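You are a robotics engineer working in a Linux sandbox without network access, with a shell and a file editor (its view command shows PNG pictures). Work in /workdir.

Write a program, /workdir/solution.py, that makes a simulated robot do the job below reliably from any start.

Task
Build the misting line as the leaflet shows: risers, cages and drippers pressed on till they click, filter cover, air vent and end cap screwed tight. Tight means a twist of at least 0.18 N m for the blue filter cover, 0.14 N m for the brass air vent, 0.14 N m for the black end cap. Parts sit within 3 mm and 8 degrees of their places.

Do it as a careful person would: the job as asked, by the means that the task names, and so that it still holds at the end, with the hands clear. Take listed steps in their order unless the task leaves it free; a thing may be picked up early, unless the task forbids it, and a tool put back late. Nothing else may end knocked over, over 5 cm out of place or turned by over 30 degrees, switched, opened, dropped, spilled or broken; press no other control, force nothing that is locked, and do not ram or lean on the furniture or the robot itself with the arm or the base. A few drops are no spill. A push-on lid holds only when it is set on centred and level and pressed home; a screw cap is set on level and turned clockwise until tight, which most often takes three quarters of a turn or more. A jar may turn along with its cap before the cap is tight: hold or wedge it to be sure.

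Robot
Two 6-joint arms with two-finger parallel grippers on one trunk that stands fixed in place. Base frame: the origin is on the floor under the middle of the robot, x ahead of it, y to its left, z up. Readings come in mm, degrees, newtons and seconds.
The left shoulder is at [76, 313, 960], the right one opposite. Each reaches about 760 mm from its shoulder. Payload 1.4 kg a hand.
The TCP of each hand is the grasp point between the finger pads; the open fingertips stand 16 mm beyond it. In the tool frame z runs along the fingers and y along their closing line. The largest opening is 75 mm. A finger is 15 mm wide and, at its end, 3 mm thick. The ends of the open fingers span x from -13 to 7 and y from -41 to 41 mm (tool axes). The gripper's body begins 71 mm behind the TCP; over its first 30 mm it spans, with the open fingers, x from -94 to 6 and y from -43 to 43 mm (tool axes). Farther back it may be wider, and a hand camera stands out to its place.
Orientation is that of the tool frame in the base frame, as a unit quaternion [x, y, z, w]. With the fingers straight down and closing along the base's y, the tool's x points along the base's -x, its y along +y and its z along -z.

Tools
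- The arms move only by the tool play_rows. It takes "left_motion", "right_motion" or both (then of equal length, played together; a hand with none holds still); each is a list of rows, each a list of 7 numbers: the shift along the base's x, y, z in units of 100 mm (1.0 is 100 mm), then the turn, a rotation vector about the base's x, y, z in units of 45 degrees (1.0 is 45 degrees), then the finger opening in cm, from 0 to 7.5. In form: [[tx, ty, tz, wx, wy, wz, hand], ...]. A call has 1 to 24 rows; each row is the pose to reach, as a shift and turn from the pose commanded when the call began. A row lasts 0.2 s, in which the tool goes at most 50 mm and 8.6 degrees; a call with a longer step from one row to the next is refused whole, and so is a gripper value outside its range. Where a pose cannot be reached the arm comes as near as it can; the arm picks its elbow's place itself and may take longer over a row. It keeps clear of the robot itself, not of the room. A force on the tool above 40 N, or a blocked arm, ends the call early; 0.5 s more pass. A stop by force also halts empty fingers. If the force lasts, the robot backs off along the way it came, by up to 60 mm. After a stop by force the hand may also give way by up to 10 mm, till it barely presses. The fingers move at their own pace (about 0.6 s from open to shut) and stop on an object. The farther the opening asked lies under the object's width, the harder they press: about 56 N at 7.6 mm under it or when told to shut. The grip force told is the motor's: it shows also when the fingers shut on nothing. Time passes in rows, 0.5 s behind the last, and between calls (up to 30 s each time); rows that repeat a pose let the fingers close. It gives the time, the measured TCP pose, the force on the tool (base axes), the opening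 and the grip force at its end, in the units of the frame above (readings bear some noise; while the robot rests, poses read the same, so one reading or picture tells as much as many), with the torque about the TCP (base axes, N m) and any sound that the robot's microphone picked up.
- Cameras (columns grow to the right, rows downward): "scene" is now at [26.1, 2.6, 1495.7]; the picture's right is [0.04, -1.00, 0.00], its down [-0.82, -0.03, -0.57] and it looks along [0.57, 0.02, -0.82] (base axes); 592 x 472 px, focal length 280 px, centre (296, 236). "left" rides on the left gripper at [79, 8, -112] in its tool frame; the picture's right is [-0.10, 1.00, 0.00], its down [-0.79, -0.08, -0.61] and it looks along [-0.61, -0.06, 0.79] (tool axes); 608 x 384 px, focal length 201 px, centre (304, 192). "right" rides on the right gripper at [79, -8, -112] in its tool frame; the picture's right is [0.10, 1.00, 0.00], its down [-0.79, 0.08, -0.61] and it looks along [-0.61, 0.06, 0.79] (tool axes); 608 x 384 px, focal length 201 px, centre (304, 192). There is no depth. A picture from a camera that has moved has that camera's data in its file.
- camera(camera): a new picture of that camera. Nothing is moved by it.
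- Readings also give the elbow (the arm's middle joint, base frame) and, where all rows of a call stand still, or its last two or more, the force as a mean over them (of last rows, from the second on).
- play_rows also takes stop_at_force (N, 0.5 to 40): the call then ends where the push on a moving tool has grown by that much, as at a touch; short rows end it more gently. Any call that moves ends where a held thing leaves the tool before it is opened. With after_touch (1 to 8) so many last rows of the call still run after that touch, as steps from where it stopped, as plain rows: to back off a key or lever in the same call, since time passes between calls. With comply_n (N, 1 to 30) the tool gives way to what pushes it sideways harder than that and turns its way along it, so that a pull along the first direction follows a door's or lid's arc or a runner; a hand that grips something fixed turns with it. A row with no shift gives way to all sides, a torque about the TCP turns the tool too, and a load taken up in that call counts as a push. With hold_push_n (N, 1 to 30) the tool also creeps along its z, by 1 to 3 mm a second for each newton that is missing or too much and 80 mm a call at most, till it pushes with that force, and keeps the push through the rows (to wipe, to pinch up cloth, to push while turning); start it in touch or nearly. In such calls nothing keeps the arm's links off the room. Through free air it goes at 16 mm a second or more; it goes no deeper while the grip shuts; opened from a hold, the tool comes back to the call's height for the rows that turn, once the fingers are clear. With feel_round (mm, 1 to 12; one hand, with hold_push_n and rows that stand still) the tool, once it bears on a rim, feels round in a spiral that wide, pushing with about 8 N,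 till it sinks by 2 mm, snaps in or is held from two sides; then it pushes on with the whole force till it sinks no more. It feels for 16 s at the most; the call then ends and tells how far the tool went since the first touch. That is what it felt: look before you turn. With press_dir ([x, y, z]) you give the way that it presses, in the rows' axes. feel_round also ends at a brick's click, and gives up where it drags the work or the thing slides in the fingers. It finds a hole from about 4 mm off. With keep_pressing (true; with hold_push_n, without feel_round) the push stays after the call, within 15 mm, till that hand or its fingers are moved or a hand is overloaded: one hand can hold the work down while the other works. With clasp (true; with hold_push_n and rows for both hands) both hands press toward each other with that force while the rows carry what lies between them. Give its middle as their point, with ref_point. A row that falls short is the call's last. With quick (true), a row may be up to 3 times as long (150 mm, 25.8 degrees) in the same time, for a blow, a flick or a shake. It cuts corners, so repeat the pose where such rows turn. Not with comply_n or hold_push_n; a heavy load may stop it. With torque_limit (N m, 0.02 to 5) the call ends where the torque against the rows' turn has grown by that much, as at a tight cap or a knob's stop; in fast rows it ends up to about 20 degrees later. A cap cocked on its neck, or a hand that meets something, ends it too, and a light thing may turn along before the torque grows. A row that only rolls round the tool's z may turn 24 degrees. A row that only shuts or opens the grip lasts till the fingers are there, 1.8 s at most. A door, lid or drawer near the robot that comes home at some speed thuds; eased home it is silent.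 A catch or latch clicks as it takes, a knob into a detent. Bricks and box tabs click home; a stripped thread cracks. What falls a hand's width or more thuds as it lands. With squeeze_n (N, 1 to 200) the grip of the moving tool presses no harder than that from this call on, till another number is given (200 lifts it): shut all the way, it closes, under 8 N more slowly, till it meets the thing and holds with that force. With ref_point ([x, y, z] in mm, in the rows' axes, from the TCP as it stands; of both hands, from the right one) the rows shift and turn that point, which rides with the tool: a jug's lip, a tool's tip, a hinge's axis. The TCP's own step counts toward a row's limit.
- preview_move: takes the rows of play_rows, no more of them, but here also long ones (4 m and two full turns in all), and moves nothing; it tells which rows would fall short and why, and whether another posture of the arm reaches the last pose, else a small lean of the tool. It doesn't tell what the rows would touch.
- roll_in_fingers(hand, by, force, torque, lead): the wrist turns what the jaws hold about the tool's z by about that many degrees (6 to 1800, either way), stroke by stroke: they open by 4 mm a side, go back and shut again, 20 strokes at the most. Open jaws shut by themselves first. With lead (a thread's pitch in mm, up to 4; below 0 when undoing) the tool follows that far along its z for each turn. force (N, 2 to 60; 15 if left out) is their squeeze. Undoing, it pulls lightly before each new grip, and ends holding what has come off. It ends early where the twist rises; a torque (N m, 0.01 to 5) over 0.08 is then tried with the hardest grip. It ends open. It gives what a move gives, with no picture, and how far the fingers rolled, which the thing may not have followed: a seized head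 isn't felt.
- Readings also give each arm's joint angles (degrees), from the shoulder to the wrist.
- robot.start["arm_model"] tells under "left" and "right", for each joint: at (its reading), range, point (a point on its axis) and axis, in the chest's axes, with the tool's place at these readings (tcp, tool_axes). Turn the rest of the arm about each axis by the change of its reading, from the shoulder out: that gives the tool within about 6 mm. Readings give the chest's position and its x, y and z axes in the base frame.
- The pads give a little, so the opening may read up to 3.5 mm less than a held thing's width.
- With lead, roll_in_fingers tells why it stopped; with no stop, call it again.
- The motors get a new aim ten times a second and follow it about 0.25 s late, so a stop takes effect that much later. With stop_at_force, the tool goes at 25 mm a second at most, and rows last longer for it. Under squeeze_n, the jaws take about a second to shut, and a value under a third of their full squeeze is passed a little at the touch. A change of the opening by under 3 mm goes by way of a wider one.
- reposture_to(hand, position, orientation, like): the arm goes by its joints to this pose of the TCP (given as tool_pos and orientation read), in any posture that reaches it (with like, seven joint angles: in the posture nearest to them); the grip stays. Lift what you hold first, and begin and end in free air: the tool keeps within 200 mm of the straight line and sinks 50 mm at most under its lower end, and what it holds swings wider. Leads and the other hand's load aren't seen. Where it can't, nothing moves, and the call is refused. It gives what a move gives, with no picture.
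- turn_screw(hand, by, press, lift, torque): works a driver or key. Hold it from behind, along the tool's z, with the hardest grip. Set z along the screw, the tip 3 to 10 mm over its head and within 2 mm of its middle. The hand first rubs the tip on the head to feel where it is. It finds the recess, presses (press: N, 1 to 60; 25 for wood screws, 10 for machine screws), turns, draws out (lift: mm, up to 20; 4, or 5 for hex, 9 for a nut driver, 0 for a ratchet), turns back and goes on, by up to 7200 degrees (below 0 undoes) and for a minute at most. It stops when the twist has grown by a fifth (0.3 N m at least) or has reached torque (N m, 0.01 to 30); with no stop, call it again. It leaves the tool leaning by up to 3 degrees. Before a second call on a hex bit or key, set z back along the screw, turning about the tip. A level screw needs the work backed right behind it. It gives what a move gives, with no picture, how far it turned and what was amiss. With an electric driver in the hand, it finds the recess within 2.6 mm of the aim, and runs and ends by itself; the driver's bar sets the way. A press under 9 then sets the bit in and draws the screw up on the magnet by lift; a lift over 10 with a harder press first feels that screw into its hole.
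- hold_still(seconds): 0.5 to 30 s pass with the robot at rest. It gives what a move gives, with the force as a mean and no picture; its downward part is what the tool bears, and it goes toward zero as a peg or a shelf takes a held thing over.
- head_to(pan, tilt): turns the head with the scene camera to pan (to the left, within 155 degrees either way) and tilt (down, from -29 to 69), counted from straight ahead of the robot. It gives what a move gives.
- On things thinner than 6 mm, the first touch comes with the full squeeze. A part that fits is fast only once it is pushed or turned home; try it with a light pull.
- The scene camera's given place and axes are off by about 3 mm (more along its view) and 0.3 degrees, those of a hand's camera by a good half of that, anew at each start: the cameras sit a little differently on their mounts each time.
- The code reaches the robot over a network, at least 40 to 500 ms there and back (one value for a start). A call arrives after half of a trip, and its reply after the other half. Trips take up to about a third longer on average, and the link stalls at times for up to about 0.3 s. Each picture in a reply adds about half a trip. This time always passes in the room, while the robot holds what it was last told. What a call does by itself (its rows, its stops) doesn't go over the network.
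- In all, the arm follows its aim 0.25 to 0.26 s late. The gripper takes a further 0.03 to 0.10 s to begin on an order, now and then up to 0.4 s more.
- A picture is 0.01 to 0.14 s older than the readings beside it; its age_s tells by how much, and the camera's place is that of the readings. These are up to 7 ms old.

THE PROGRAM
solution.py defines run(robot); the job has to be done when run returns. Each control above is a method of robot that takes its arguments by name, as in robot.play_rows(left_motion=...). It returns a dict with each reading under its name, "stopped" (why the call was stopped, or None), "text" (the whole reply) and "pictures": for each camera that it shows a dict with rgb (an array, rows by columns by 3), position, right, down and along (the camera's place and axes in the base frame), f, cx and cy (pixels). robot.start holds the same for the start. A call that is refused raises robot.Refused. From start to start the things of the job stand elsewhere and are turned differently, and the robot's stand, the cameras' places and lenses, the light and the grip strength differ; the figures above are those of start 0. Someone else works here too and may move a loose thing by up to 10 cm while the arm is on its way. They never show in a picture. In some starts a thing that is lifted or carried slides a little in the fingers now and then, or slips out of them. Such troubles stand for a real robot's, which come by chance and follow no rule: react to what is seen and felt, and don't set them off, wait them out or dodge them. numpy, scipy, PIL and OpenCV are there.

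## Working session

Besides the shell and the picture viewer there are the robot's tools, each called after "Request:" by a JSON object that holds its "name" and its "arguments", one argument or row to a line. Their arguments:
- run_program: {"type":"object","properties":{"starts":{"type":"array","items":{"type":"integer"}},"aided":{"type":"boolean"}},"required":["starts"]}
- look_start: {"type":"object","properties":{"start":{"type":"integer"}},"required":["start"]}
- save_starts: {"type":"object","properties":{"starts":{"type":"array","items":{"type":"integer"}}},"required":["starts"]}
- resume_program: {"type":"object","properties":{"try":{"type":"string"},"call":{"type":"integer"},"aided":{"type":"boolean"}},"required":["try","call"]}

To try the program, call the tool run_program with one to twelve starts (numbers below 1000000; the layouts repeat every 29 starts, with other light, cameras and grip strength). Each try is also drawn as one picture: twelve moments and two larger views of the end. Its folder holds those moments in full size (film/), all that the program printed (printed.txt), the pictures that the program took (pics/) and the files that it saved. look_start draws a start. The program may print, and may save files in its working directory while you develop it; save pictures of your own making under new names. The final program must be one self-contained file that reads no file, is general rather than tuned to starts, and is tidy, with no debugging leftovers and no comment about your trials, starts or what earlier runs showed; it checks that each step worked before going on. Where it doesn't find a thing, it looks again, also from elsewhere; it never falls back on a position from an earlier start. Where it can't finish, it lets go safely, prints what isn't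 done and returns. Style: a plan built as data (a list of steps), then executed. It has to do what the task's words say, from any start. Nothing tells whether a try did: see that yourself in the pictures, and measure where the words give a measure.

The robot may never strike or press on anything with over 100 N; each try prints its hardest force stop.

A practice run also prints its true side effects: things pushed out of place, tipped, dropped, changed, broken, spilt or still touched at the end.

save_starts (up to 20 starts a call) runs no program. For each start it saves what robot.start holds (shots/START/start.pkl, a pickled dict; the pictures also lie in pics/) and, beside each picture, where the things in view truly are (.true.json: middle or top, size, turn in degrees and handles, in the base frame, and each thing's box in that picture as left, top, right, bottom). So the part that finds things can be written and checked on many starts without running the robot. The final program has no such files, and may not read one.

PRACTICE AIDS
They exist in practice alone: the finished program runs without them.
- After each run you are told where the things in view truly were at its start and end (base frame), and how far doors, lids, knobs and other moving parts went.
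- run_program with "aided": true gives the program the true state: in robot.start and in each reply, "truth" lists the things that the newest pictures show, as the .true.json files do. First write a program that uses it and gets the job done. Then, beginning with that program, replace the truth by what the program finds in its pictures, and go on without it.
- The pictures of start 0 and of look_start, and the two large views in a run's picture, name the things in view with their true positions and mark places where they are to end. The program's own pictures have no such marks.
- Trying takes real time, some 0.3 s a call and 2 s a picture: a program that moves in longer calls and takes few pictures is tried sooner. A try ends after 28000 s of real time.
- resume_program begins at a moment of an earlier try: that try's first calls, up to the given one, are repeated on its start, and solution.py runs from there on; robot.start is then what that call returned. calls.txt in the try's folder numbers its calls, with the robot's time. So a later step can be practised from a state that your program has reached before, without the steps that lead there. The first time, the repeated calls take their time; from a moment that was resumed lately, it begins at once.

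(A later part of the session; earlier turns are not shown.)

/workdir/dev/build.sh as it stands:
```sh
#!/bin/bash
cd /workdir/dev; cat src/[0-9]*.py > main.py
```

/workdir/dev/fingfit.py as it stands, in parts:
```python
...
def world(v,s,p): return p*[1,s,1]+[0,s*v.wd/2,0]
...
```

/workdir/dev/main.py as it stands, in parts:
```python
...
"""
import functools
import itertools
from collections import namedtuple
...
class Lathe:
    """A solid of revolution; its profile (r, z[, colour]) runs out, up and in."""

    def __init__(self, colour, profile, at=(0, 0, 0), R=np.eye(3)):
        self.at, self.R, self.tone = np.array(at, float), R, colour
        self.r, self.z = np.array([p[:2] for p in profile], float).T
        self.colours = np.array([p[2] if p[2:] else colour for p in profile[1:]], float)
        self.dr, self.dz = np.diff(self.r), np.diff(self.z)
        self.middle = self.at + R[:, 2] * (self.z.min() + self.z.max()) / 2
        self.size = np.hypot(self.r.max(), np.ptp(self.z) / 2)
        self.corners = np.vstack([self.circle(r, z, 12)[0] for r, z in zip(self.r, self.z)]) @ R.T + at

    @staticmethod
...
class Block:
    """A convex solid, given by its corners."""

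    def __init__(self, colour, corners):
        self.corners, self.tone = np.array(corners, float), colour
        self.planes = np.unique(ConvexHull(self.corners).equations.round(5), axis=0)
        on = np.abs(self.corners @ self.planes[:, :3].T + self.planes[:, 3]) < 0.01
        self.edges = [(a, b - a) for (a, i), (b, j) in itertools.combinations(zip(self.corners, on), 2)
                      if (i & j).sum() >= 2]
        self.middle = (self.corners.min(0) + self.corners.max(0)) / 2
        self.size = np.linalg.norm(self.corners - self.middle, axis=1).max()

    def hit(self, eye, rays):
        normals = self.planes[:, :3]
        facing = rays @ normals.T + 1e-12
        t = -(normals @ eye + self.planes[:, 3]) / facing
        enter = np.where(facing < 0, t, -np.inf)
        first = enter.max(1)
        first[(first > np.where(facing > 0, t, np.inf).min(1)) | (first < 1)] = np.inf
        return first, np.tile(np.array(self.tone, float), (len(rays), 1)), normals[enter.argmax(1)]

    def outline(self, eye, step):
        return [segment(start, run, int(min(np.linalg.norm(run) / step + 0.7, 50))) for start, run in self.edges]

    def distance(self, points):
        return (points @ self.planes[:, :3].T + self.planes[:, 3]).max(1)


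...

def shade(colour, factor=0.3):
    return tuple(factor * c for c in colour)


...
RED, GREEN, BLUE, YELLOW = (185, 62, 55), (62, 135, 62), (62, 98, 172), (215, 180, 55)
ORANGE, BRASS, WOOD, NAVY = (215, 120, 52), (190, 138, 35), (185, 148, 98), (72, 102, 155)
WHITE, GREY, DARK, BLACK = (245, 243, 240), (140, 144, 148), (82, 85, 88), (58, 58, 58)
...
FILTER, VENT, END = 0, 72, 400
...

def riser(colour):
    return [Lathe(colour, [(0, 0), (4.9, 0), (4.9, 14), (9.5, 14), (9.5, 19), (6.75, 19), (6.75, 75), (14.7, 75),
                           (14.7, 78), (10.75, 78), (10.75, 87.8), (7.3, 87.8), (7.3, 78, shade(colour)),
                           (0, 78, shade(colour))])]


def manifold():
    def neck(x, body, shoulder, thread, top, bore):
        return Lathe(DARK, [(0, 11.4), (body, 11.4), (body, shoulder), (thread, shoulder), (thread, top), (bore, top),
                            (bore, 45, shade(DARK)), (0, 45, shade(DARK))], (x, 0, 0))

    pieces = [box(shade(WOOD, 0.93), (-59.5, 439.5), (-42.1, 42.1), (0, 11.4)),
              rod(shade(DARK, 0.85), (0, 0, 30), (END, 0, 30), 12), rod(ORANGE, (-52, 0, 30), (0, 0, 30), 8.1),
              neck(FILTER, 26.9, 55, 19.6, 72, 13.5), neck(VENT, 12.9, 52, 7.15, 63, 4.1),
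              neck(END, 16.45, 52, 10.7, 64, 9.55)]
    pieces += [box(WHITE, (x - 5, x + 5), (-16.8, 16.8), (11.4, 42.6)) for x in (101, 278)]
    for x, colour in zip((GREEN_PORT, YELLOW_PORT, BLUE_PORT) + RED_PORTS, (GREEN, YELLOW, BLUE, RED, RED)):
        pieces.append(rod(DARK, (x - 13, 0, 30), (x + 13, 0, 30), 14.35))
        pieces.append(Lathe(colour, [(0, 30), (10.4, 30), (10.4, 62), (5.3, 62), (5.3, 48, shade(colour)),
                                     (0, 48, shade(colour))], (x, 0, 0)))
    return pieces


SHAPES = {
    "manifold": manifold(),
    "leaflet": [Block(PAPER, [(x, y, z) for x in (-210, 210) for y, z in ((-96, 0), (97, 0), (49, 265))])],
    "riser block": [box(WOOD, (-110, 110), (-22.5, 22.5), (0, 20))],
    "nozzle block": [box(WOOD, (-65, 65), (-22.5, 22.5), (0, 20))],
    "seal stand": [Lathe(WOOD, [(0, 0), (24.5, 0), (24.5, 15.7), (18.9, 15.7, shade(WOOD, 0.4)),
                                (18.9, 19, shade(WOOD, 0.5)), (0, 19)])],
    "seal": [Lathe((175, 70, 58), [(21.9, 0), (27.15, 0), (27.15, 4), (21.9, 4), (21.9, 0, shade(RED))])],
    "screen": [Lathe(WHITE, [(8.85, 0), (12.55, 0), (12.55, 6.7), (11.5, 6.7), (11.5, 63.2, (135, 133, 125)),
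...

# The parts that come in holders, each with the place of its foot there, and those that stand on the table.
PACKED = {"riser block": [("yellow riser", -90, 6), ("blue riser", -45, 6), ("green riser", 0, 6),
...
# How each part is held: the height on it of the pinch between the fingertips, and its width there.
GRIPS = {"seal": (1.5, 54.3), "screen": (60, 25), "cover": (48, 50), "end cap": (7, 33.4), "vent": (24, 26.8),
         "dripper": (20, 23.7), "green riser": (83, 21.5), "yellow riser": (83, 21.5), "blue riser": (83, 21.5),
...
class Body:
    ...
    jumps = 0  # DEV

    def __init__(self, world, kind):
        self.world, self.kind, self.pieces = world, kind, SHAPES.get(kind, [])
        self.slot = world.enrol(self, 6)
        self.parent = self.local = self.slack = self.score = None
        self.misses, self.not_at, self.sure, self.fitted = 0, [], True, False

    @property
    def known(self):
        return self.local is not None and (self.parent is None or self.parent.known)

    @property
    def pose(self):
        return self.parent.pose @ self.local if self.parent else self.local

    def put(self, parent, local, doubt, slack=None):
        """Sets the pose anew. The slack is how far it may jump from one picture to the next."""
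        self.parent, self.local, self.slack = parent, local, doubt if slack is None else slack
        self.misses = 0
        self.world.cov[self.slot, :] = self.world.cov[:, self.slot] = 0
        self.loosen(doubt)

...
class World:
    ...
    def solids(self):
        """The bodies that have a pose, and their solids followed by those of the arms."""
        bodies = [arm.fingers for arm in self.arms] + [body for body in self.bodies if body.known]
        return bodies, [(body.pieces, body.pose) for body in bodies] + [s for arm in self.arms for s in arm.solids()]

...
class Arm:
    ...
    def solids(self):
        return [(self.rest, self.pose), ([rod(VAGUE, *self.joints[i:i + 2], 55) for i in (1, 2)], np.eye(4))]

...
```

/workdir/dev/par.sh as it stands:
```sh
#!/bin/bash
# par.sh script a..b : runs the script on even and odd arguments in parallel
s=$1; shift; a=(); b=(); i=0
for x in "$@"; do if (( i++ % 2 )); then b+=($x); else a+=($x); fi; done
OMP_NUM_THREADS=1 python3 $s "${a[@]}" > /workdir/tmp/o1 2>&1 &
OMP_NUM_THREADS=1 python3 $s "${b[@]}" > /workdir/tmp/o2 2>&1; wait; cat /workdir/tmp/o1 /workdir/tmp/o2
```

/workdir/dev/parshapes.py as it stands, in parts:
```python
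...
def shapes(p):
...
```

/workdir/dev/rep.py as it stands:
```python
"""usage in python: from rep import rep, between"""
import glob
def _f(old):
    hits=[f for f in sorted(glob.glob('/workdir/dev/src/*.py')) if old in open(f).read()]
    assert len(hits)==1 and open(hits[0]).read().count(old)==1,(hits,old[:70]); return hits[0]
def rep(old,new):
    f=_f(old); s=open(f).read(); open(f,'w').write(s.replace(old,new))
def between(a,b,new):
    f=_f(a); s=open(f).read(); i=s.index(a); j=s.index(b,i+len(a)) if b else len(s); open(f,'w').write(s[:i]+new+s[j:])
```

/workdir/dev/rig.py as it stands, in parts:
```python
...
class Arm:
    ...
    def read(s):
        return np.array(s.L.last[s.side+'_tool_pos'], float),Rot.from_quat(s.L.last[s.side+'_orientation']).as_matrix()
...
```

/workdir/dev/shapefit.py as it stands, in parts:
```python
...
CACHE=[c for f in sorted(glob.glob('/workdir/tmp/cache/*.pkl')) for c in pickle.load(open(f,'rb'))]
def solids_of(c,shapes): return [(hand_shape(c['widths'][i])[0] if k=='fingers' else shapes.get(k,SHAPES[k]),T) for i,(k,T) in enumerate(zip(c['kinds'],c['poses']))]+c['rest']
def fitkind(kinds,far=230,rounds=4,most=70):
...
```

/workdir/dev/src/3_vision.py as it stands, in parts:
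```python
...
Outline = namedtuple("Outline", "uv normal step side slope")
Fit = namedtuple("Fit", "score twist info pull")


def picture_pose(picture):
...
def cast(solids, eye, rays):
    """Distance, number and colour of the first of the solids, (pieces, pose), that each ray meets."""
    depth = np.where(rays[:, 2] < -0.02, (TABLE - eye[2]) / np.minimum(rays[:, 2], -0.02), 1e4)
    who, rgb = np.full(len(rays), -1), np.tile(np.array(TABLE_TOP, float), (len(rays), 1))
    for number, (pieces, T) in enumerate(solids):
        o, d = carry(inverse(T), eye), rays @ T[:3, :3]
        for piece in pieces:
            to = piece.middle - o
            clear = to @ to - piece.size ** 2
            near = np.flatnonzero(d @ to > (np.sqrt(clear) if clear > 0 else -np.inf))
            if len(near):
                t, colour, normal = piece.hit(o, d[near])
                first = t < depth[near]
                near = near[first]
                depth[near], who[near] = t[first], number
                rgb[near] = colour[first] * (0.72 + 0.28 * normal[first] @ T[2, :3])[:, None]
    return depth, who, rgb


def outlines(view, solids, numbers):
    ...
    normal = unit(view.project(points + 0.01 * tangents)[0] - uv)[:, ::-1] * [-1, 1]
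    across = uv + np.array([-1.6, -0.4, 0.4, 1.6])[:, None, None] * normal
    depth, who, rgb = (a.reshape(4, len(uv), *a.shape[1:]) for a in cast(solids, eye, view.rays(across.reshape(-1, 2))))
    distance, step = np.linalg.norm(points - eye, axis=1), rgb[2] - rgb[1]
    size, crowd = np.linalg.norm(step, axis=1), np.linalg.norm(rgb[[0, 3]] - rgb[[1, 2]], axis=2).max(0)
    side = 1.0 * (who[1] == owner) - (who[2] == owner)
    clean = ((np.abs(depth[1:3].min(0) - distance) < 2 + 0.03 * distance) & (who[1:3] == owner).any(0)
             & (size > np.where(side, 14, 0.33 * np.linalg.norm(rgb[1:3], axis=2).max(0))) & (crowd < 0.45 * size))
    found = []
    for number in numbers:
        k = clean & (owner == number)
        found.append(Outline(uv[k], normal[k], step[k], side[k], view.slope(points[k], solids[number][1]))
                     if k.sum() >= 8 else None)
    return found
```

View /workdir/tmp/a.png

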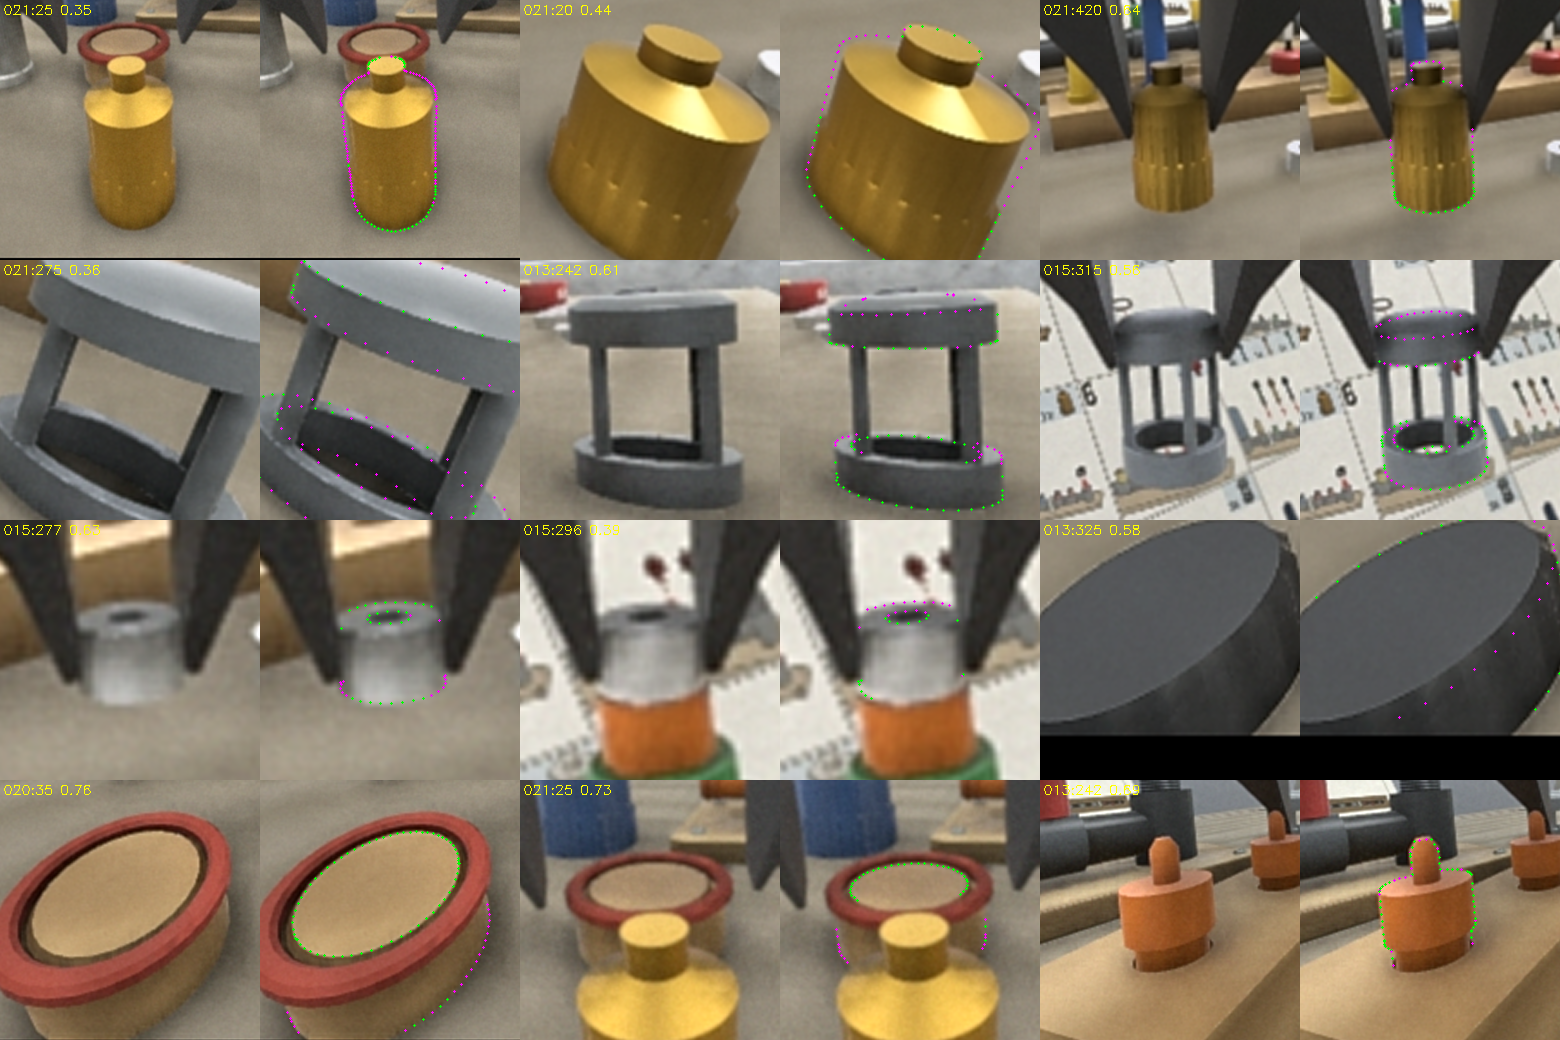

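```bash
cd /workdir/dev; python3 - <<'E'
from rep import rep, between
between("def riser(colour):","def manifold():",'''def riser(colour):
    return [Lathe(colour, [(0, 0), (3.7, 0), (4.75, 1.5), (4.75, 13.8), (9.5, 13.8), (9.5, 19), (6.75, 19), (6.75, 75.1),
                           (14.7, 75.1), (14.7, 78.2), (10.9, 78.2), (10.9, 87.7), (7.15, 87.7),
                           (7.15, 78, shade(colour)), (0, 78, shade(colour))])]


''')
rep("neck(FILTER, 26.9, 55, 19.6, 72, 13.5), neck(VENT, 12.9, 52, 7.15, 63, 4.1),\n              neck(END, 16.45, 52, 10.7, 64, 9.55)]","neck(FILTER, 26.8, 55.8, 19.7, 72, 13.5), neck(VENT, 12.9, 52, 7.05, 63.1, 4.3),\n              neck(END, 16.65, 52, 10.65, 63.9, 7.8)]")
between('''    "seal": [Lathe((175''','''# The parts that come in holders''','''    "seal": [Lathe((175, 70, 58), [(22, 0.4), (27.15, 0.4), (27.15, 3.9), (22, 3.9), (22, 0.4, shade(RED))])],
    "screen": [Lathe(WHITE, [(8.85, 0.5), (12.55, 0.5), (12.55, 7.2), (11.5, 7.2), (11.5, 63, (135, 133, 125)),
                             (12.55, 63), (12.55, 69.9), (8.85, 69.9), (8.85, 0.5, shade(WHITE))])],
    "cover": [Lathe(NAVY, [(0, 0), (27.4, 0), (27.4, 19), (25.5, 19), (24.5, 69.1), (20, 78),
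                           (0, 78, shade(NAVY, 1.2))])],
    "end cap": [Lathe(BLACK, [(0, 0), (16.7, 0), (16.7, 16.9), (0, 16.9, shade(BLACK, 1.2))])],
    "vent": [Lathe(BRASS, [(0, 0), (13.3, 0), (13.3, 14), (12.3, 14), (12.3, 34), (5, 38), (5, 44), (0, 44)])],
    "dripper": [Lathe(RED, [(0, 0), (3.7, 0), (4.75, 1.5), (4.75, 14.4), (11.9, 14.4), (11.9, 26.3), (3.1, 26.3),
                            (2.3, 35.6, BLACK), (0, 35.6, BLACK)])],
    "green riser": riser(GREEN),
    "yellow riser": riser(YELLOW),
    "blue riser": riser(BLUE),
    "nozzle": [Lathe(ORANGE, [(0, 0), (5.5, 0), (7, 2), (7, 10.2), (8.1, 10.2), (8.1, 20), (2.45, 20),
                              (2.45, 26.3), (1.3, 28.1), (0, 28.1)])],
    "spinner": [Lathe(WHITE, [(3.05, 0), (7.6, 0), (7.6, 10.1), (3.05, 10.1), (3.05, 0, shade(WHITE))])],
    "cage": [Lathe(shade(GREY, 0.9), [(11.4, 0), (14.5, 0), (14.5, 8.5), (11.4, 8.5), (11.4, 0, shade(GREY, 0.45))]),
             Lathe(GREY, [(0, 32.8), (14.65, 32.8), (14.65, 40), (11.5, 42.8, shade(GREY, 1.15)),
                          (0, 42.8, shade(GREY, 1.15))])],
}

''')
rep('"vent": (24, 26.8)','"vent": (24, 24.8)')
rep('''    """A solid of revolution; its profile (r, z[, colour]) runs out, up and in."""
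''','''    """A solid of revolution; its profile (r, z[, colour]) runs out, up and in."""

    sky = 0.28      # how much brighter its top is than its sides
''')
rep('''    """A convex solid, given by its corners."""
''','''    """A convex solid, given by its corners."""

    sky = 0.28
''')
rep("(0.72 + 0.28 * normal[first] @ T[2, :3])","(0.72 + piece.sky * normal[first] @ T[2, :3])")
rep('''def shade(colour, factor=0.3):''','''def overshadowed(piece):
    piece = copy.copy(piece)
    piece.sky = -0.2
    return piece


def shade(colour, factor=0.3):''')
rep("import functools\n","import copy\nimport functools\n")
rep('''        return bodies, [(body.pieces, body.pose) for body in bodies] + [s for arm in self.arms for s in arm.solids()]''',
'''        solids = [([*map(overshadowed, body.pieces)] if body.held else body.pieces, body.pose) for body in bodies]
        return bodies, solids + [solid for arm in self.arms for solid in arm.solids()]''')
rep('''    @property
    def pose(self):
        return self.parent.pose''','''    @property
    def held(self):
        return any(arm.load is self for arm in self.world.arms)

    @property
    def pose(self):
        return self.parent.pose''')
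rep('''    found = []
    for number in numbers:
        k = clean''','''    clean &= ~((who[1:3] != owner) & np.isin(who[1:3], FINGERS)).any(0)
    found = []
    for number in numbers:
        k = clean''')
rep('''Fit = namedtuple("Fit", "score twist info pull")
''','''Fit = namedtuple("Fit", "score twist info pull")
FINGERS = (0, 1)    # the numbers of the hands' fingers among the solids
''')
s=open('shapefit.py').read()
s=s.replace("else shapes.get(k,SHAPES[k]),T)","else [overshadowed(p) if c['held'][i] else p for p in shapes.get(k,SHAPES[k])],T)")
open('shapefit.py','w').write(s)
E
./build.sh;  ./par.sh shapefit.py riser nozzle spinner cage dripper end_cap vent cover screen seal;  python3 close.py 'yellow_riser*:0,2' 'green_riser*:2' 'nozzle*:0,5,9' 'spinner*:0,2' 'cover*:3' 'end_cap*:2,6' 'dripper*:2' manifold@400:0 manifold@72:1 manifold@190:1
```

```text
green riser 70 free 0.80 held 0.73(18)
green riser 70 free 0.81 held 0.73(18)
    r3.7>3.98? r4.75>4.63 r6.75>6.75 r7.15>7.08 r9.5>9.43 r10.9>10.89 r14.7>14.72 z0>0.26? z1.5>1.07? z13.8>13.78 z19>19.07 z75.1>75.19 z78.2>78.27 z87.7>87.78
spinner 68 free 0.82 held 0.68(4)
spinner 68 free 0.82 held 0.69(4)
    r3.05>3.05 r7.6>7.59 z0>0.06 z10.1>10.12
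dripper 56 free 0.73 held 0.67(3)
dripper 56 free 0.74 held 0.75(3)
    r2.3>2.30 r3.1>3.15 r3.7>4.01? r4.75>4.81 r11.9>11.88 z0>-0.25? z1.5>1.26? z14.4>14.67 z26.3>26.42 z35.6>35.47
vent 47 free 0.71 held 0.80(7)
vent 47 free 0.72 held 0.81(7)
    r5>5.02 r12.3>12.51 r13.3>13.45 z0>0.13 z14>13.13? z34>33.62 z38>38.09? z44>43.86
screen 53 free 0.81 held 0.80(10)
screen 53 free 0.81 held 0.81(10)
    r8.85>8.85 r11.5>11.55 r12.55>12.59 z0.5>0.76 z7.2>7.34? z63>62.92 z69.9>69.77
nozzle 70 free 0.76 held 0.70(13)
nozzle 70 free 0.77 held 0.71(13)
    r2.45>2.45 r5.5>5.58? r7>7.10 r8.1>8.11 z0>-0.00? z2>2.13? z10.2>10.30 z20>20.02 z26.3>26.56
cage 50 free 0.60 held 0.64(3)
cage 50 free 0.70 held 0.71(3)
    0r11.4>11.48 0r14.5>14.49 0z0>-0.51 0z8.5>8.33 1r11.5>12.37 1r14.65>14.65 1z32.8>32.47 1z40>40.65 1z42.8>42.30
end cap 35 free 0.66 held 0.82(10)
end cap 35 free 0.68 held 0.81(10)
    r16.7>16.68 z0>-0.13 z16.9>16.97
cover 49 free 0.86 held 0.79(11)
cover 49 free 0.87 held 0.81(11)
    r20>20.05 r24.5>24.50 r25.5>25.54 r27.4>27.38 z0>-0.19 z19>18.97 z69.1>69.20 z78>77.97
seal 68 free 0.73 held 0.77(9)
seal 67 free 0.73 held 0.81(9)
    r22>21.94 r27.15>27.17 z0.4>0.70 z3.9>3.89
```

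View /workdir/tmp/a.png

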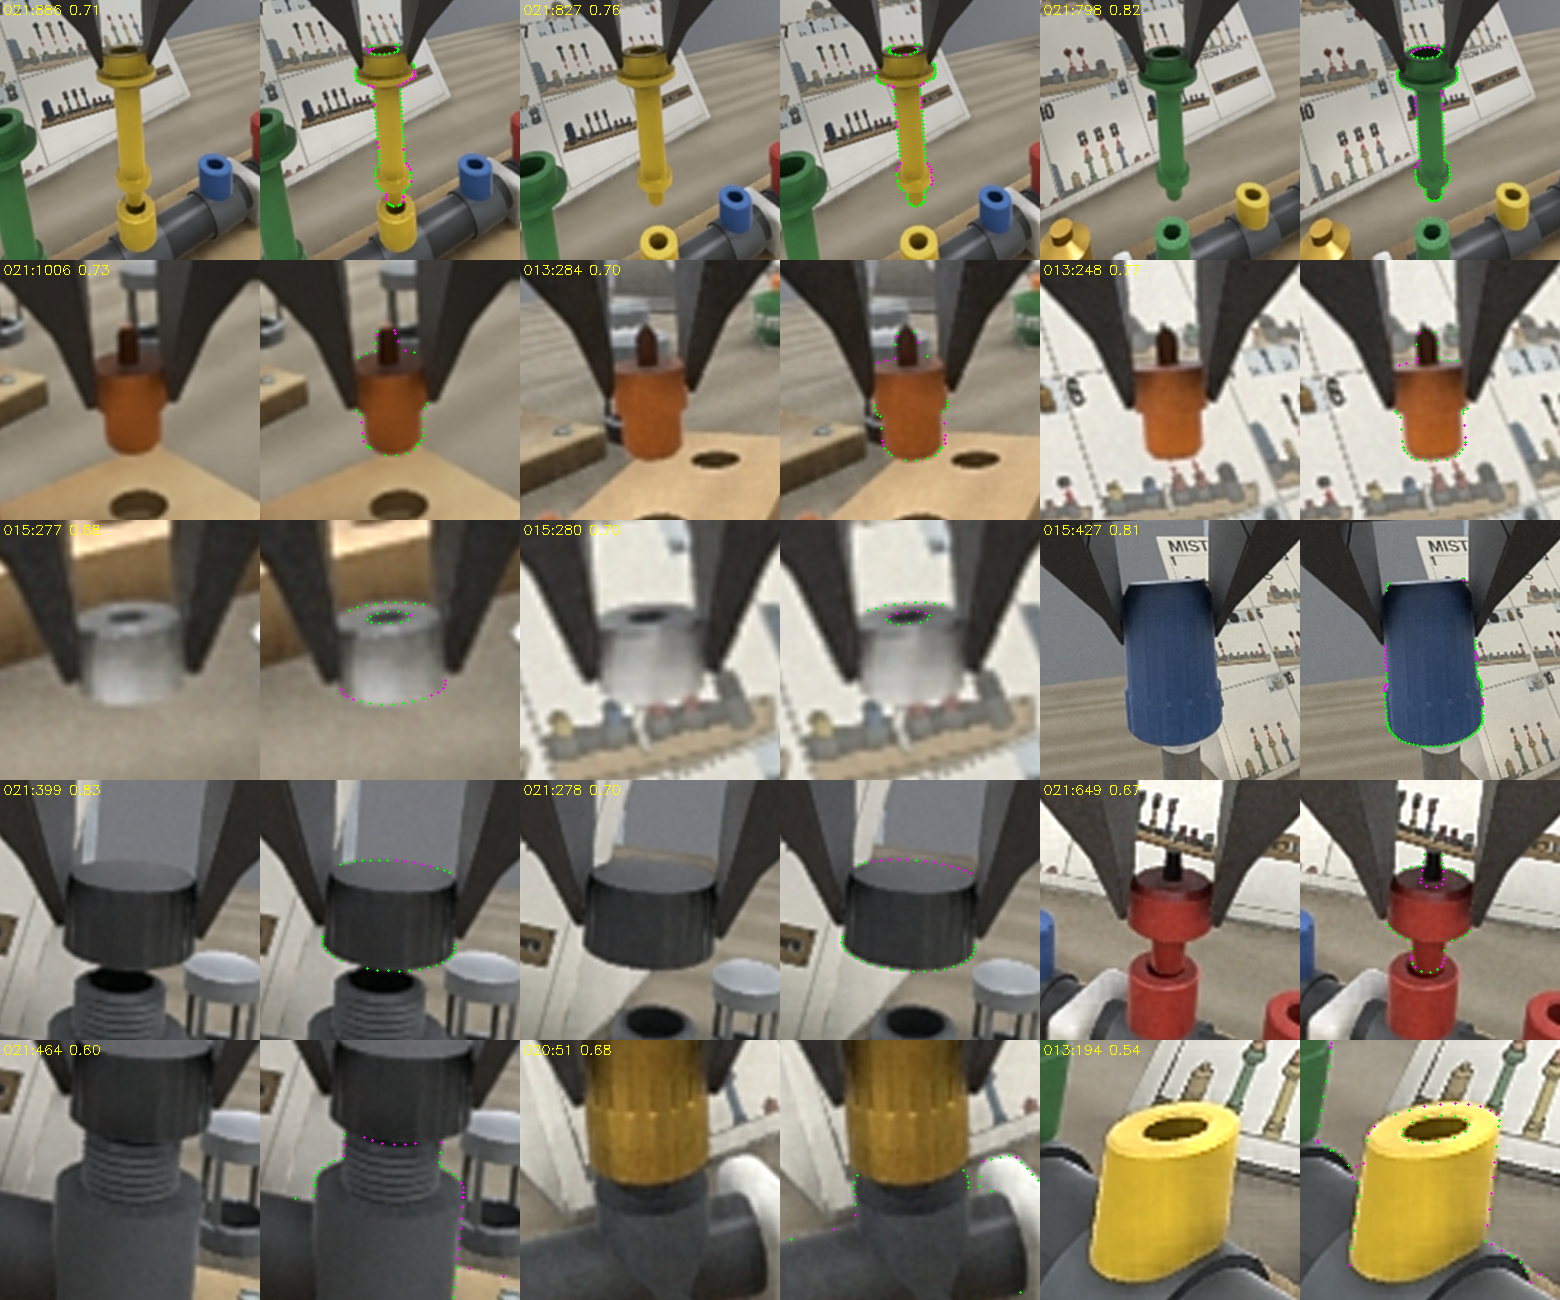

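```bash
cd /workdir/dev; python3 - <<'E'
from rep import rep, between
rep("(13.3, 0), (13.3, 14), (12.3, 14), (12.3, 34), (5, 38), (5, 44), (0, 44)]","(13.45, 0), (13.45, 13.2), (12.5, 13.2), (12.5, 33.6), (5, 38), (5, 43.9),\n                          (0, 43.9)]")
rep("[(11.4, 0), (14.5, 0), (14.5, 8.5), (11.4, 8.5), (11.4, 0, shade(GREY, 0.45))]","[(11.5, 0), (14.5, 0), (14.5, 8.7), (11.5, 8.7), (11.5, 0, shade(GREY, 0.45))]")
rep("""(14.65, 40), (11.5, 42.8, shade(GREY, 1.15)),
                          (0, 42.8, shade""","""(14.65, 41), (12.4, 42.7, shade(GREY, 1.15)),
                          (0, 42.7, shade""")
E
./build.sh; for r in 015 016 017 018 019; do echo "== $r"; cut -c1-150 ../runs/${r}_start6/printed.txt | tail -45 | head -32; done 2>&1 | head -130; grep -c rim ../runs/021_start*/log.txt; grep "aim\| rim\| in \|##" ../runs/021_start0/log.txt | tail -42 | cut -c1-100
```

```text
== 015
   released 
   lift error [-1.39  0.64 -6.04] 
  [343] left cage 0.5052875543256176 [ 0.    0.   91.13] [-2.27 -0.73]
## state 343 cage done t=549.2
seal left 0.0 [ 35.   -10.73  -7.2 ] 0.1s
  grip seal 52.7 53.0 [ 0.32  0.69 -0.75] 0.6729505843242132
  lifted 0.645709581761018 52.7 [-0.29 -0.05  0.5  -0.42  0.82  0.28]
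  over 0.6717700762634109 0.553622117494392
  near 0.6025215934975897 0.5811492461378026 [ 0.37 -0.72 -0.34  0.06 -0.04 -0.13]
  [362] ready: foot [-0.22  0.27 18.7 ] lean [-0.1  0.1] w 52.7 F [-1.8  0.4  0.8] T [0.02 0.03 0.02] sc 0.60 0.58
## state 362 seal ready t=574.9
  [363] down: foot [-0.15  1.9  16.29] lean [-0.1  0. ] w 52.7 F [-3.1 -0.6  2.1] T [-0.09  0.03  0.  ] t=576.6 None 
  [364] down: foot [-0.25  1.01  3.94] lean [-0.2  0.7] w 52.7 F [0.2 0.4 0.5] T [ 0.    0.   -0.02] t=578.2 None 
  [365] push 2: foot [-0.28  2.34  2.18] lean [-0.3  0.2] w 52.7 F [-1.1 -0.4  3.1] T [ 0.08 -0.04  0.03] t=580.9 None 
  [366] seen: foot [-0.15  2.18  2.58] lean [-0.3  0.3] w 52.7 F [-1.1 -0.4  3.1] T [ 0.08 -0.04  0.03] sc 0.30 0.61
  [367] relaxed: foot [0.25 2.29 3.1 ] lean [-0.3  0.2] w 52.7 F [-0.2 -0.2  0.2] T [ 0.06 -0.04 -0.03] t=582.5 None 
   released 
   lift error [ 0.5  -0.5  -2.14] 
  [370] left seal 0.5933997686136923 [-0.11 -0.71 56.19] [-0.09  0.09]
## state 370 seal done t=585.7
screen left 0.0 [35.   -8.31 -7.2 ] 0.0s
  grip screen 23.2 53.1 [ 0.2  -0.17  0.09] 0.7386756884554684
  lifted 0.6887584742453395 23.2 [-0.09 -0.33  0.27  0.24  0.03 -0.16]
  over 0.7783375709907296 0.5669538217207925
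  near 0.7182692334198006 0.5279127256722504 [ 0.74 -1.82  1.42 -0.12 -0.26  0.01]
  [398] ready: foot [ 0.64 -0.23 35.17] lean [-0.2 -0.1] w 23.2 F [-4.7  0.5 -1.1] T [ 0.01 -0.03  0.01] sc 0.72 0.53
## state 398 screen ready t=618.8
  [399] down: foot [ 1.05  0.98 30.79] lean [-0.3 -0.3] w 23.2 F [0.4 0.2 0.9] T [ 0.    0.04 -0.02] t=620.6 None 
  [400] down: foot [ 0.41  1.86 26.66] lean [-0.3 -0.3] w 23.2 F [-0.9  0.6  0.4] T [ 0.03  0.01 -0.03] t=622.1 None 
  [401] push 2: foot [ 0.75  2.28 14.22] lean [-0.3 -0.4] w 23.2 F [-0.7  0.3  3.2] T [-0.01  0.06  0.01] t=624.9 None 
  [402] push 3: foot [ 0.62  2.49 14.23] lean [-0.3 -0.5] w 23.2 F [-0.4 -0.1  5.6] T [0.02 0.05 0.01] t=627.6 None 
  [403] push 3: foot [ 0.39  2.58 14.26] lean [-0.2 -0.6] w 23.2 F [-0.5  0.8  3.6] T [ 0.    0.1  -0.03] t=630.3 None 
== 016
== 017
  [507] regrip: foot [-5.4   5.97 -0.39] lean [ 2.1 -1.5] w 48.9 F [ 0.2  0.2 -0.4] T [-0.03 -0.01  0.01] t=791.0 None 
  [508] turn 356: foot [-4.9   7.13 -0.08] lean [ 2.  -2.1] w 48.9 F [0.9 0.3 1.1] T [-0.22  0.2   0.03] t=792.8 None 
  [509] turn 365: foot [-3.97  8.07 -0.04] lean [ 1.7 -2.3] w 48.9 F [-0.1  0.   1. ] T [-0.08 -0.22  0.08] t=794.5 None 
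  [510] turn 375: foot [-2.8   9.   -0.81] lean [ 1.2 -2.6] w 48.9 F [-3.5 -0.4  3.8] T [-0.3  -0.34  0.03] t=796.2 None 
  [511] turn 386: foot [-0.73  9.04 -0.63] lean [ 0.7 -2.8] w 48.9 F [0.7 0.2 1.8] T [-0.1   0.06  0.05] t=797.9 None 
  [512] turn 395: foot [ 1.22  9.22 -0.52] lean [ 0.3 -2.9] w 48.9 F [-0.6  0.4  1. ] T [-0.21  0.05  0.06] t=799.7 None 
  [513] turn 405: foot [ 1.6   9.2  -0.97] lean [-0.2 -3.1] w 48.9 F [-3.7  0.2  0.7] T [-0.23 -0.28  0.07] t=801.4 None 
  [514] turn 415: foot [ 4.29  8.6  -0.59] lean [-0.8 -3.3] w 48.9 F [ 0.9  0.1 -0.3] T [-0.23  0.42  0.03] t=803.2 None 
  [515] turn 425: foot [ 5.71  7.79 -0.67] lean [-1.3 -3.1] w 48.9 F [ 1.5 -0.3  0.4] T [-0.23  0.39  0.02] t=804.9 None 
  [516] turn 436: foot [ 7.54  6.64 -1.3 ] lean [-1.7 -2.7] w 48.9 F [-1.7  1.   0. ] T [-0.32 -0.07  0.03] t=806.6 None 
  [517] turn 446: foot [ 8.26  5.41 -1.35] lean [-2.  -2.4] w 48.9 F [ 1.2  0.9 -0.7] T [-0.35  0.19  0.02] t=808.4 None 
  [521] regrip: foot [-6.62  6.69 -2.59] lean [ 2.5 -1.3] w 48.3 F [-1.8  0.  -0.3] T [-0.13 -0.14  0.  ] t=816.9 None 
  [522] turn 455: foot [-6.61  8.6  -2.23] lean [ 2.4 -2.2] w 48.3 F [-0.6  0.3  2.9] T [-0.29  0.07  0.01] t=818.6 None 
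  [523] turn 465: foot [-5.18  9.53 -2.33] lean [ 2.  -2.5] w 48.3 F [-1.2 -0.1  2. ] T [-0.27 -0.07  0.06] t=820.4 None 
  [524] turn 475: foot [-3.77 10.48 -2.1 ] lean [ 1.5 -2.9] w 48.3 F [ 1.5 -0.4  0.4] T [-0.13  0.01  0.06] t=822.1 None 
  [525] turn 485: foot [-1.79 10.91 -2.71] lean [ 1. -3.] w 48.3 F [-3.9  0.5  2.8] T [-0.15 -0.28  0.08] t=823.8 None 
  [526] turn 495: foot [ 0.17 11.09 -2.3 ] lean [ 0.5 -3.2] w 48.3 F [2.1 1.1 0.5] T [-0.07  0.18  0.04] t=825.5 None 
  [527] turn 505: foot [ 3.37 10.52 -2.44] lean [ 0.  -3.3] w 48.3 F [ 0.1  0.7 -1.2] T [-0.25 -0.14  0.03] t=827.3 None 
  [528] turn 515: foot [ 5.08 10.08 -2.57] lean [-0.7 -3.5] w 48.3 F [-0.2  0.  -0.5] T [-0.23  0.06  0.03] t=829.0 None 
  [529] turn 525: foot [ 6.97  9.03 -2.81] lean [-1.2 -3.3] w 48.3 F [-0.2 -0.4 -0.2] T [-0.3  -0.18  0.04] t=830.7 None 
  [530] turn 535: foot [ 7.36  8.11 -3.1 ] lean [-1.6 -3. ] w 48.3 F [ 0.5 -0.3 -0.3] T [-0.14  0.35  0.07] t=832.4 None 
  [531] turn 545: foot [ 9.05  6.95 -3.23] lean [-2.1 -2.7] w 48.3 F [-0.3  0.2  0.3] T [-0.23  0.17 -0.04] t=834.2 None 
  [537] regrip: foot [-8.77  7.89 -3.32] lean [ 3.1 -1.4] w 48.6 F [0.7 0.  0.9] T [-0.02  0.12  0.01] t=845.5 None 
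  [538] turn 553: foot [-8.27  9.64 -3.22] lean [ 3. -2.] w 48.6 F [-1.2 -0.3  0.2] T [-0.31 -0.11  0.04] t=847.3 None 
  [539] turn 563: foot [-6.6 11.2 -3.2] lean [ 2.6 -2.5] w 48.6 F [-2.1 -0.3  1.2] T [-0.2  -0.36  0.05] t=849.0 None 
  [540] turn 574: foot [-4.01 11.86 -2.96] lean [ 2.1 -3.1] w 48.6 F [ 0.8 -0.6  2. ] T [-0.16  0.24  0.01] t=850.7 None 
  [541] turn 583: foot [-1.74 12.37 -3.17] lean [ 1.6 -3.3] w 48.6 F [-0.2  0.2  1.4] T [-0.11  0.03  0.02] t=852.5 None 
  [542] turn 594: foot [-0.1  12.95 -3.42] lean [ 1.1 -3.4] w 48.6 F [-0.7 -0.1  3.2] T [-0.1   0.05  0.03] t=854.2 None 
  [543] turn 604: foot [ 2.72 12.33 -3.36] lean [ 0.5 -3.7] w 48.6 F [ 3.2 -0.9 -2.4] T [-0.13  0.28 -0.01] t=855.9 None 
  [544] turn 614: foot [ 4.65 11.86 -3.85] lean [-0.1 -3.5] w 48.6 F [-1.5  0.7 -0.4] T [-0.11 -0.18  0.06] t=857.6 None 
  [545] turn 624: foot [ 6.3  10.98 -3.92] lean [-0.7 -3.6] w 48.6 F [ 0.2  0.  -1.7] T [-0.08  0.24  0.01] t=859.4 None 
  [546] turn 633: foot [ 8.55  9.75 -3.88] lean [-1.3 -3.5] w 48.6 F [-1.  -0.4 -0.9] T [-0.15  0.07  0.01] t=861.1 None 
== 018
  [451] turn 59: foot [ 1.39  0.11 14.34] lean [-0.5 -0.3] w 48.6 F [-2.   0.7  1.6] T [-0.03  0.2   0.01] t=689.9 None 
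      regrip [-0.41 -0.17 -1.75] 48.6
  [457] turn 180: foot [-0.2   0.37 13.91] lean [ 0.2 -0.1] w 48.6 F [4.6 0.9 0. ] T [-0.01  0.02  0.01] t=706.3 None 
      regrip [-0.19  0.04 -1.27] 48.9
  [464] turn 300: foot [ 0.58  0.59 12.89] lean [-0.3 -0.4] w 48.9 F [-1.3  0.  -2.4] T [-0.13  0.26  0.06] t=724.8 None 
      regrip [-0.45 -0.39 -0.61] 48.6
  [471] turn 421: foot [-0.35  0.07 12.41] lean [ 0.2 -0.1] w 48.6 F [-6.6 -0.6 -1.9] T [-0.12 -0.32  0.06] t=742.2 None 
      regrip [0.19 0.15 0.37] 48.6
  [478] turn 540: foot [ 0.82  0.46 13.31] lean [-0.2 -0.4] w 48.6 F [-1.  -0.5 -0.7] T [-0.24  0.15  0.  ] t=759.3 None 
      regrip [-0.21  0.14 -0.27] 48.9
  [485] turn 661: foot [ 1.62  0.66 11.51] lean [-0.5 -0.4] w 48.9 F [-4.2 -1.6 -2.1] T [-0.26 -0.02  0.04] t=776.9 None 
      regrip [-0.59  0.13 -1.1 ] 48.6
  [492] turn 781: foot [0.89 0.11 9.45] lean [-0.2  0. ] w 48.6 F [-5.4 -0.8 -2. ] T [-0.38 -0.18  0.06] t=796.3 None 
      regrip [-0.19 -0.97 -1.45] 48.9
  [500] turn 902: foot [0.52 0.21 8.95] lean [-0.1 -0.3] w 48.9 F [-5.7 -0.6 -2.2] T [-0.36 -0.29  0.06] t=816.2 None 
      regrip [ 0.13 -0.45 -0.65] 48.9
  [507] turn 1023: foot [1.25 0.21 8.67] lean [-0.2 -0.2] w 48.9 F [ 0.2 -0.7 -3.2] T [-0.47  0.1   0.  ] t=836.2 None 
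      regrip [ 0.31 -0.38 -0.88] 48.6
  [513] turn 1088: foot [ 0.45  1.25 10.24] lean [ 0.1 -0. ] w 48.6 F [-2.2  0.9  1.5] T [ 0.12 -0.23 -0.13] t=850.4 stopped in row 16 (left hand): th
## state 513 tight t=850.4
   +2 total 1088.4 T [-0.02  0.11  0.08] F [ 1.6 -1.2 -0.7] None 
   +4 total 1089.2 T [0.06 0.21 0.22] F [ 1.2 -0.2 -0.9] None 
   +6 total 1090.8 T [ 0.07 -0.01  0.34] F [-1.2 -1.2 -0.3] None 
   +8 total 1092.5 T [0.16 0.05 0.43] F [ 0.  -0.9  0.4] None 
   +10 total 1094.3 T [ 0.16 -0.13  0.51] F [-1.7 -2.6 -0.5] None 
   +12 total 1095.9 T [ 0.16 -0.14  0.62] F [-3.1 -2.3  0.2] None 
   +14 total 1097.0 T [ 0.39 -0.13  0.82] F [-2.  -1.8  0.1] None 
   +16 total 1098.4 T [ 0.41 -0.09  0.96] F [-1.8 -4.2 -0.7] None 
   +18 total 1100.4 T [ 0.49 -0.25  1.12] F [-2.2 -2.9  0.2] None 
   +20 total 1101.7 T [ 0.57 -0.1   1.27] F [-0.7 -3.9  0.1] None 
   +22 total 1102.9 T [0.6  0.08 1.4 ] F [-1.5 -5.1 -0.7] None 
   +24 total 1104.3 T [0.7  0.26 1.48] F [ 0.9 -5.1 -0.9] None 
== 019
  [514] relaxed: foot [0.95 1.24 0.24] lean [ 0.1 -0. ] w 48.6 F [-2.6 -0.3  0.4] T [ 0.14 -0.17  0.07] t=851.3 None 
   released 
   lift error [-0.    0.31 -1.95] 
  [517] left cover 0.6405555677388112 [ 0.08  0.51 60.05] [ 0.21 -0.37]
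## state 517 cover done t=855.2
Traceback (most recent call last):
  File "solution.py", line 9, in run
    a=fetch(g,p,M,[x,0,mouth],seat); rel(g,a,M,seat,'push',push(g,a,3,10)); g.relax(a); g.look(a); rel(g,a,M,seat,'seen'); snapshot(g,kind+' on')
  File "/workdir/dev/exp.py", line 11, in fetch
    print(part.kind,way.arm.side,round(way.cost,2),np.degrees(way[2:]),f'{time.time()-t0:.1f}s')
                    ^^^^^^^
AttributeError: 'NoneType' object has no attribute 'arm'
../runs/021_start0/log.txt:9
../runs/021_start1/log.txt:64
## dripper 2 state 662 t=1201.5 real=1069 cpu=41
  [693] trouble step=dripper 2 what=no dripper is in sight
  [723] trouble step=dripper 2 what=no dripper is in sight
  [753] trouble step=dripper 2 what=no dripper is in sight
  [783] trouble step=dripper 2 what=no dripper is in sight
## green riser state 783 t=1435.4 real=1226 cpu=79
  [805] aim aside=[0 0] at=[1.1 0.01 3.4]
  [806] in at=[-0.76 0.25 -6.8] force=[0.8 -0.8 0]
## yellow riser state 811 t=1480.1 real=1258 cpu=82
  [836] aim aside=[0 0] at=[1.1 -0.6 1.5]
  [838] rim at=[4.2 -3.1 0.5] force=[3.2 -1.0 2.1]
  [847] aim aside=[0 0] at=[0.86 -1.0 4.3]
  [849] rim at=[4.5 -2.8 0.04] force=[0.1 0.6 2.5]
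  [858] aim aside=[0 0] at=[2.0 -0.64 8.0]
  [861] rim at=[4.6 -2.6 -0.3] force=[-0.7 -0.1 3.4]
  [870] aim aside=[0 0] at=[1.8 -0.84 6.4]
  [873] rim at=[4.1 -1.9 0.16] force=[1.2 -0.2 3.7]
  [880] aim aside=[0 0] at=[0.35 -0.44 1.5]
  [882] rim at=[2.7 -1.1 0.36] force=[-0.9 -0.3 1.8]
  [893] aim aside=[0 0] at=[-0.49 -0.28 3.0]
  [895] rim at=[-0.73 -1.6 0.82] force=[2.7 -1.4 3.0]
  [904] aim aside=[0 0] at=[0.08 -0.15 2.4]
  [907] rim at=[2.4 -1.4 4.2] force=[-4.0 1.5 5.6]
  [916] aim aside=[0 0] at=[0 0.44 1.3]
  [917] rim at=[-0.44 -0.29 1.5] force=[-2.1 1.6 -0.5]
  [923] aim aside=[0.8 0] at=[1.3 -0.33 2.3]
  [926] rim at=[2.8 -0.63 1.1] force=[0.6 0 4.5]
  [933] aim aside=[0.8 0] at=[2.0 -0.35 2.4]
  [937] in at=[0.87 0.56 -4.2] force=[-1.6 0.4 4.4]
## blue riser state 946 t=1677.0 real=1414 cpu=86
  [977] aim aside=[0 0] at=[2.3 1.3 8.3]
  [979] in at=[-0.16 -0.25 -7.3] force=[2.1 0.9 1.2]
## green nozzle state 984 t=1737.1 real=1454 cpu=89
  File "/workdir/dev/main.py", line 1517, in carry_out
  File "/workdir/dev/main.py", line 1492, in fit
  File "/workdir/dev/main.py", line 1367, in fetch
  File "/workdir/dev/drive.py", line 38, in drive
  File "/workdir/dev/main.py", line 1522, in carry_out
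  File "/workdir/dev/main.py", line 1512, in recover
  File "/workdir/dev/main.py", line 1025, in move
  File "/workdir/dev/main.py", line 1004, in follow
## end state 1022 t=1798.1 real=1492 cpu=92
```

```bash
cd /workdir/dev; grep -n -i -A22 "^cage" ../runs/015_start6/printed.txt | cut -c1-150 | head -26; grep "aim\| rim\| in \|##" ../runs/021_start1/log.txt | cut -c1-90 | head -34; python3 ov.py 015_start6 60 331 334 339 343 2>&1 | cut -c1-50
```

```text
21:cage left 0.11 [ 45.   -56.19 -19.62] 0.3s
22-  grip cage 27.8 52.6 [ 0.22 -0.02  0.13] 0.5431554497509875
23-  lifted 0.5839348818458313 27.8 [-1.14  0.08  1.15  0.03 -1.15 -0.03]
24-  over 0.5214359429652335 0.501378042370633
25-  near 0.5343877458316298 0.5313293598456446 [-0.72 -0.33 -0.84  0.14 -0.12 -0.1 ]
26-  [330] ready: foot [-1.6   0.72 35.98] lean [ 0.1 -0.4] w 27.8 F [-1.9  0.  -0.2] T [0.01 0.01 0.  ] sc 0.53 0.53
27-## state 330 cage ready t=510.3
28-  [331] down: foot [-1.59  0.03 29.77] lean [ 0.2 -0.3] w 27.8 F [-0.1 -0.6 -0.1] T [ 0.01 -0.03  0.04] t=512.0 None 
29-  [332] down: foot [-1.41  0.17 24.06] lean [ 0.1 -0.4] w 27.8 F [ 0.4 -0.6  0.1] T [-0.01  0.02  0.01] t=513.6 None 
30-  [333] feel: foot [1.76 9.49 7.46] lean [-5.6 -7.4] w 27.8 F [-1.8 -0.1  9.5] T [ 0.04  0.19 -0.04] t=532.7 None the left tool went since the firs
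31-  [334] seen: foot [ 4.7   9.17 10.73] lean [-6.1 -7.6] w 27.8 F [-1.8 -0.1  9.5] T [ 0.04  0.19 -0.04] sc 0.41 0.52
32-  [335] push 2: foot [ 4.23  8.72 11.11] lean [-5.9 -7.5] w 27.8 F [-1.4  0.   3.6] T [-0.06 -0.02 -0.04] t=536.0 None 
33-  [336] push 4: foot [ 3.9   8.66 11.06] lean [-5.9 -7.5] w 27.8 F [-1.1 -0.4  5.3] T [-0.03 -0.03 -0.02] t=538.7 None 
34-  [337] push 8: foot [ 3.84  9.03 10.38] lean [-5.9 -7.4] w 27.8 F [-2.1 -0.3  7.5] T [ 0.    0.14 -0.02] t=541.4 None 
35-  [338] push 12: foot [ 4.38 10.31  9.09] lean [-6.3 -8.1] w 27.8 F [-4.9 -0.5 10.7] T [0.01 0.31 0.02] t=544.1 None 
36-  [339] seen: foot [ 1.47  5.5  10.08] lean [-2.  -0.5] w 27.8 F [-4.9 -0.5 10.7] T [0.01 0.31 0.02] sc 0.45 0.55
37-  [340] relaxed: foot [ 3.41  5.71 13.13] lean [-2.3 -0.7] w 27.8 F [-3.9  0.9  2.5] T [ 0.08  0.08 -0.02] t=545.8 None 
38-   released 
39-   lift error [-1.39  0.64 -6.04] 
40-  [343] left cage 0.5052875543256176 [ 0.    0.   91.13] [-2.27 -0.73]
41-## state 343 cage done t=549.2
42-seal left 0.0 [ 35.   -10.73  -7.2 ] 0.1s
43-  grip seal 52.7 53.0 [ 0.32  0.69 -0.75] 0.6729505843242132
## seal state 17 t=43.5 real=66 cpu=12
  [48] aim aside=[0 0] at=[1.2 -0.23 4.5]
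  [50] rim at=[0.36 0.08 -0.65] force=[-1.0 -0.2 2.6]
  [55] aim aside=[-0.8 0] at=[0.34 0.05 5.3]
  [57] rim at=[-0.65 1.9 -0.57] force=[0.1 0.3 5.1]
  [61] aim aside=[-0.8 0] at=[0.4 0.07 3.8]
  [63] rim at=[-0.4 0.8 -0.41] force=[-1.0 0.5 1.2]
  [71] aim aside=[-0.8 -0.4] at=[0.68 -0.42 4.5]
  [73] rim at=[-0.38 -0.54 -0.44] force=[-1.9 0.5 3.8]
  [82] aim aside=[1.4 -0.2] at=[3.0 -0.42 7.1]
  [84] in at=[0.67 -0.01 -5.2] force=[0.6 -0.2 -0.3]
## screen state 90 t=168.5 real=283 cpu=15
  [122] aim aside=[0 0] at=[0.85 0.06 3.8]
  [123] in at=[-0.36 -0.05 -3.4] force=[0.3 0.1 0.9]
## cover state 128 t=231.6 real=346 cpu=17
  [161] aim aside=[0 0] at=[0.9 -0.05 3.7]
  [162] in at=[-0.15 -0.48 -5.7] force=[-2.0 1.7 -0.5]
## end cap state 259 t=521.9 real=572 cpu=24
  [285] aim aside=[0 0] at=[1.1 0.11 4.0]
  [289] rim at=[6.3 1.2 2.3] force=[-2.8 -1.0 6.7]
  [293] aim aside=[0 0] at=[1.1 0.54 5.1]
  [297] rim at=[4.0 0.06 2.4] force=[-5.1 -0.4 7.7]
  [303] aim aside=[0 0] at=[1.2 0.18 4.1]
  [307] rim at=[3.4 0.29 2.4] force=[-4.2 0.4 6.5]
  [316] aim aside=[0 0] at=[2.3 1.2 7.9]
  [320] rim at=[4.4 1.3 2.4] force=[-3.3 -0.7 6.7]
  [328] aim aside=[0 0] at=[1.6 0.21 5.7]
  [332] rim at=[5.1 0.38 2.7] force=[-2.2 0 6.1]
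  [344] aim aside=[0 0] at=[1.6 0.13 6.4]
  [348] rim at=[3.5 0.37 2.1] force=[-5.2 -1.8 7.9]
  [353] aim aside=[0 0] at=[1.3 0.19 5.4]
  [357] rim at=[2.8 0.22 2.5] force=[-4.0 -0.7 7.1]
  [362] aim aside=[0 0] at=[1.2 0.02 5.4]
  [366] rim at=[3.1 -0.34 2.4] force=[-5.1 -0.1 7.1]
Traceback (most recent call last):
  File "/workdir/dev/ov.py", line 16, in <module>
    g,arm,v=seen(run,n,R)
            ~~~~^^^^^^^^^
  File "/workdir/dev/ov.py", line 8, in seen
    cam=g.robot.items[n-1-g.robot.n0][1]['camera']
        ~~~~~~~~~~~~~~~~~~~~~~~~~~~~~~~~^^^^^^^^^^
KeyError: 'camera'
```

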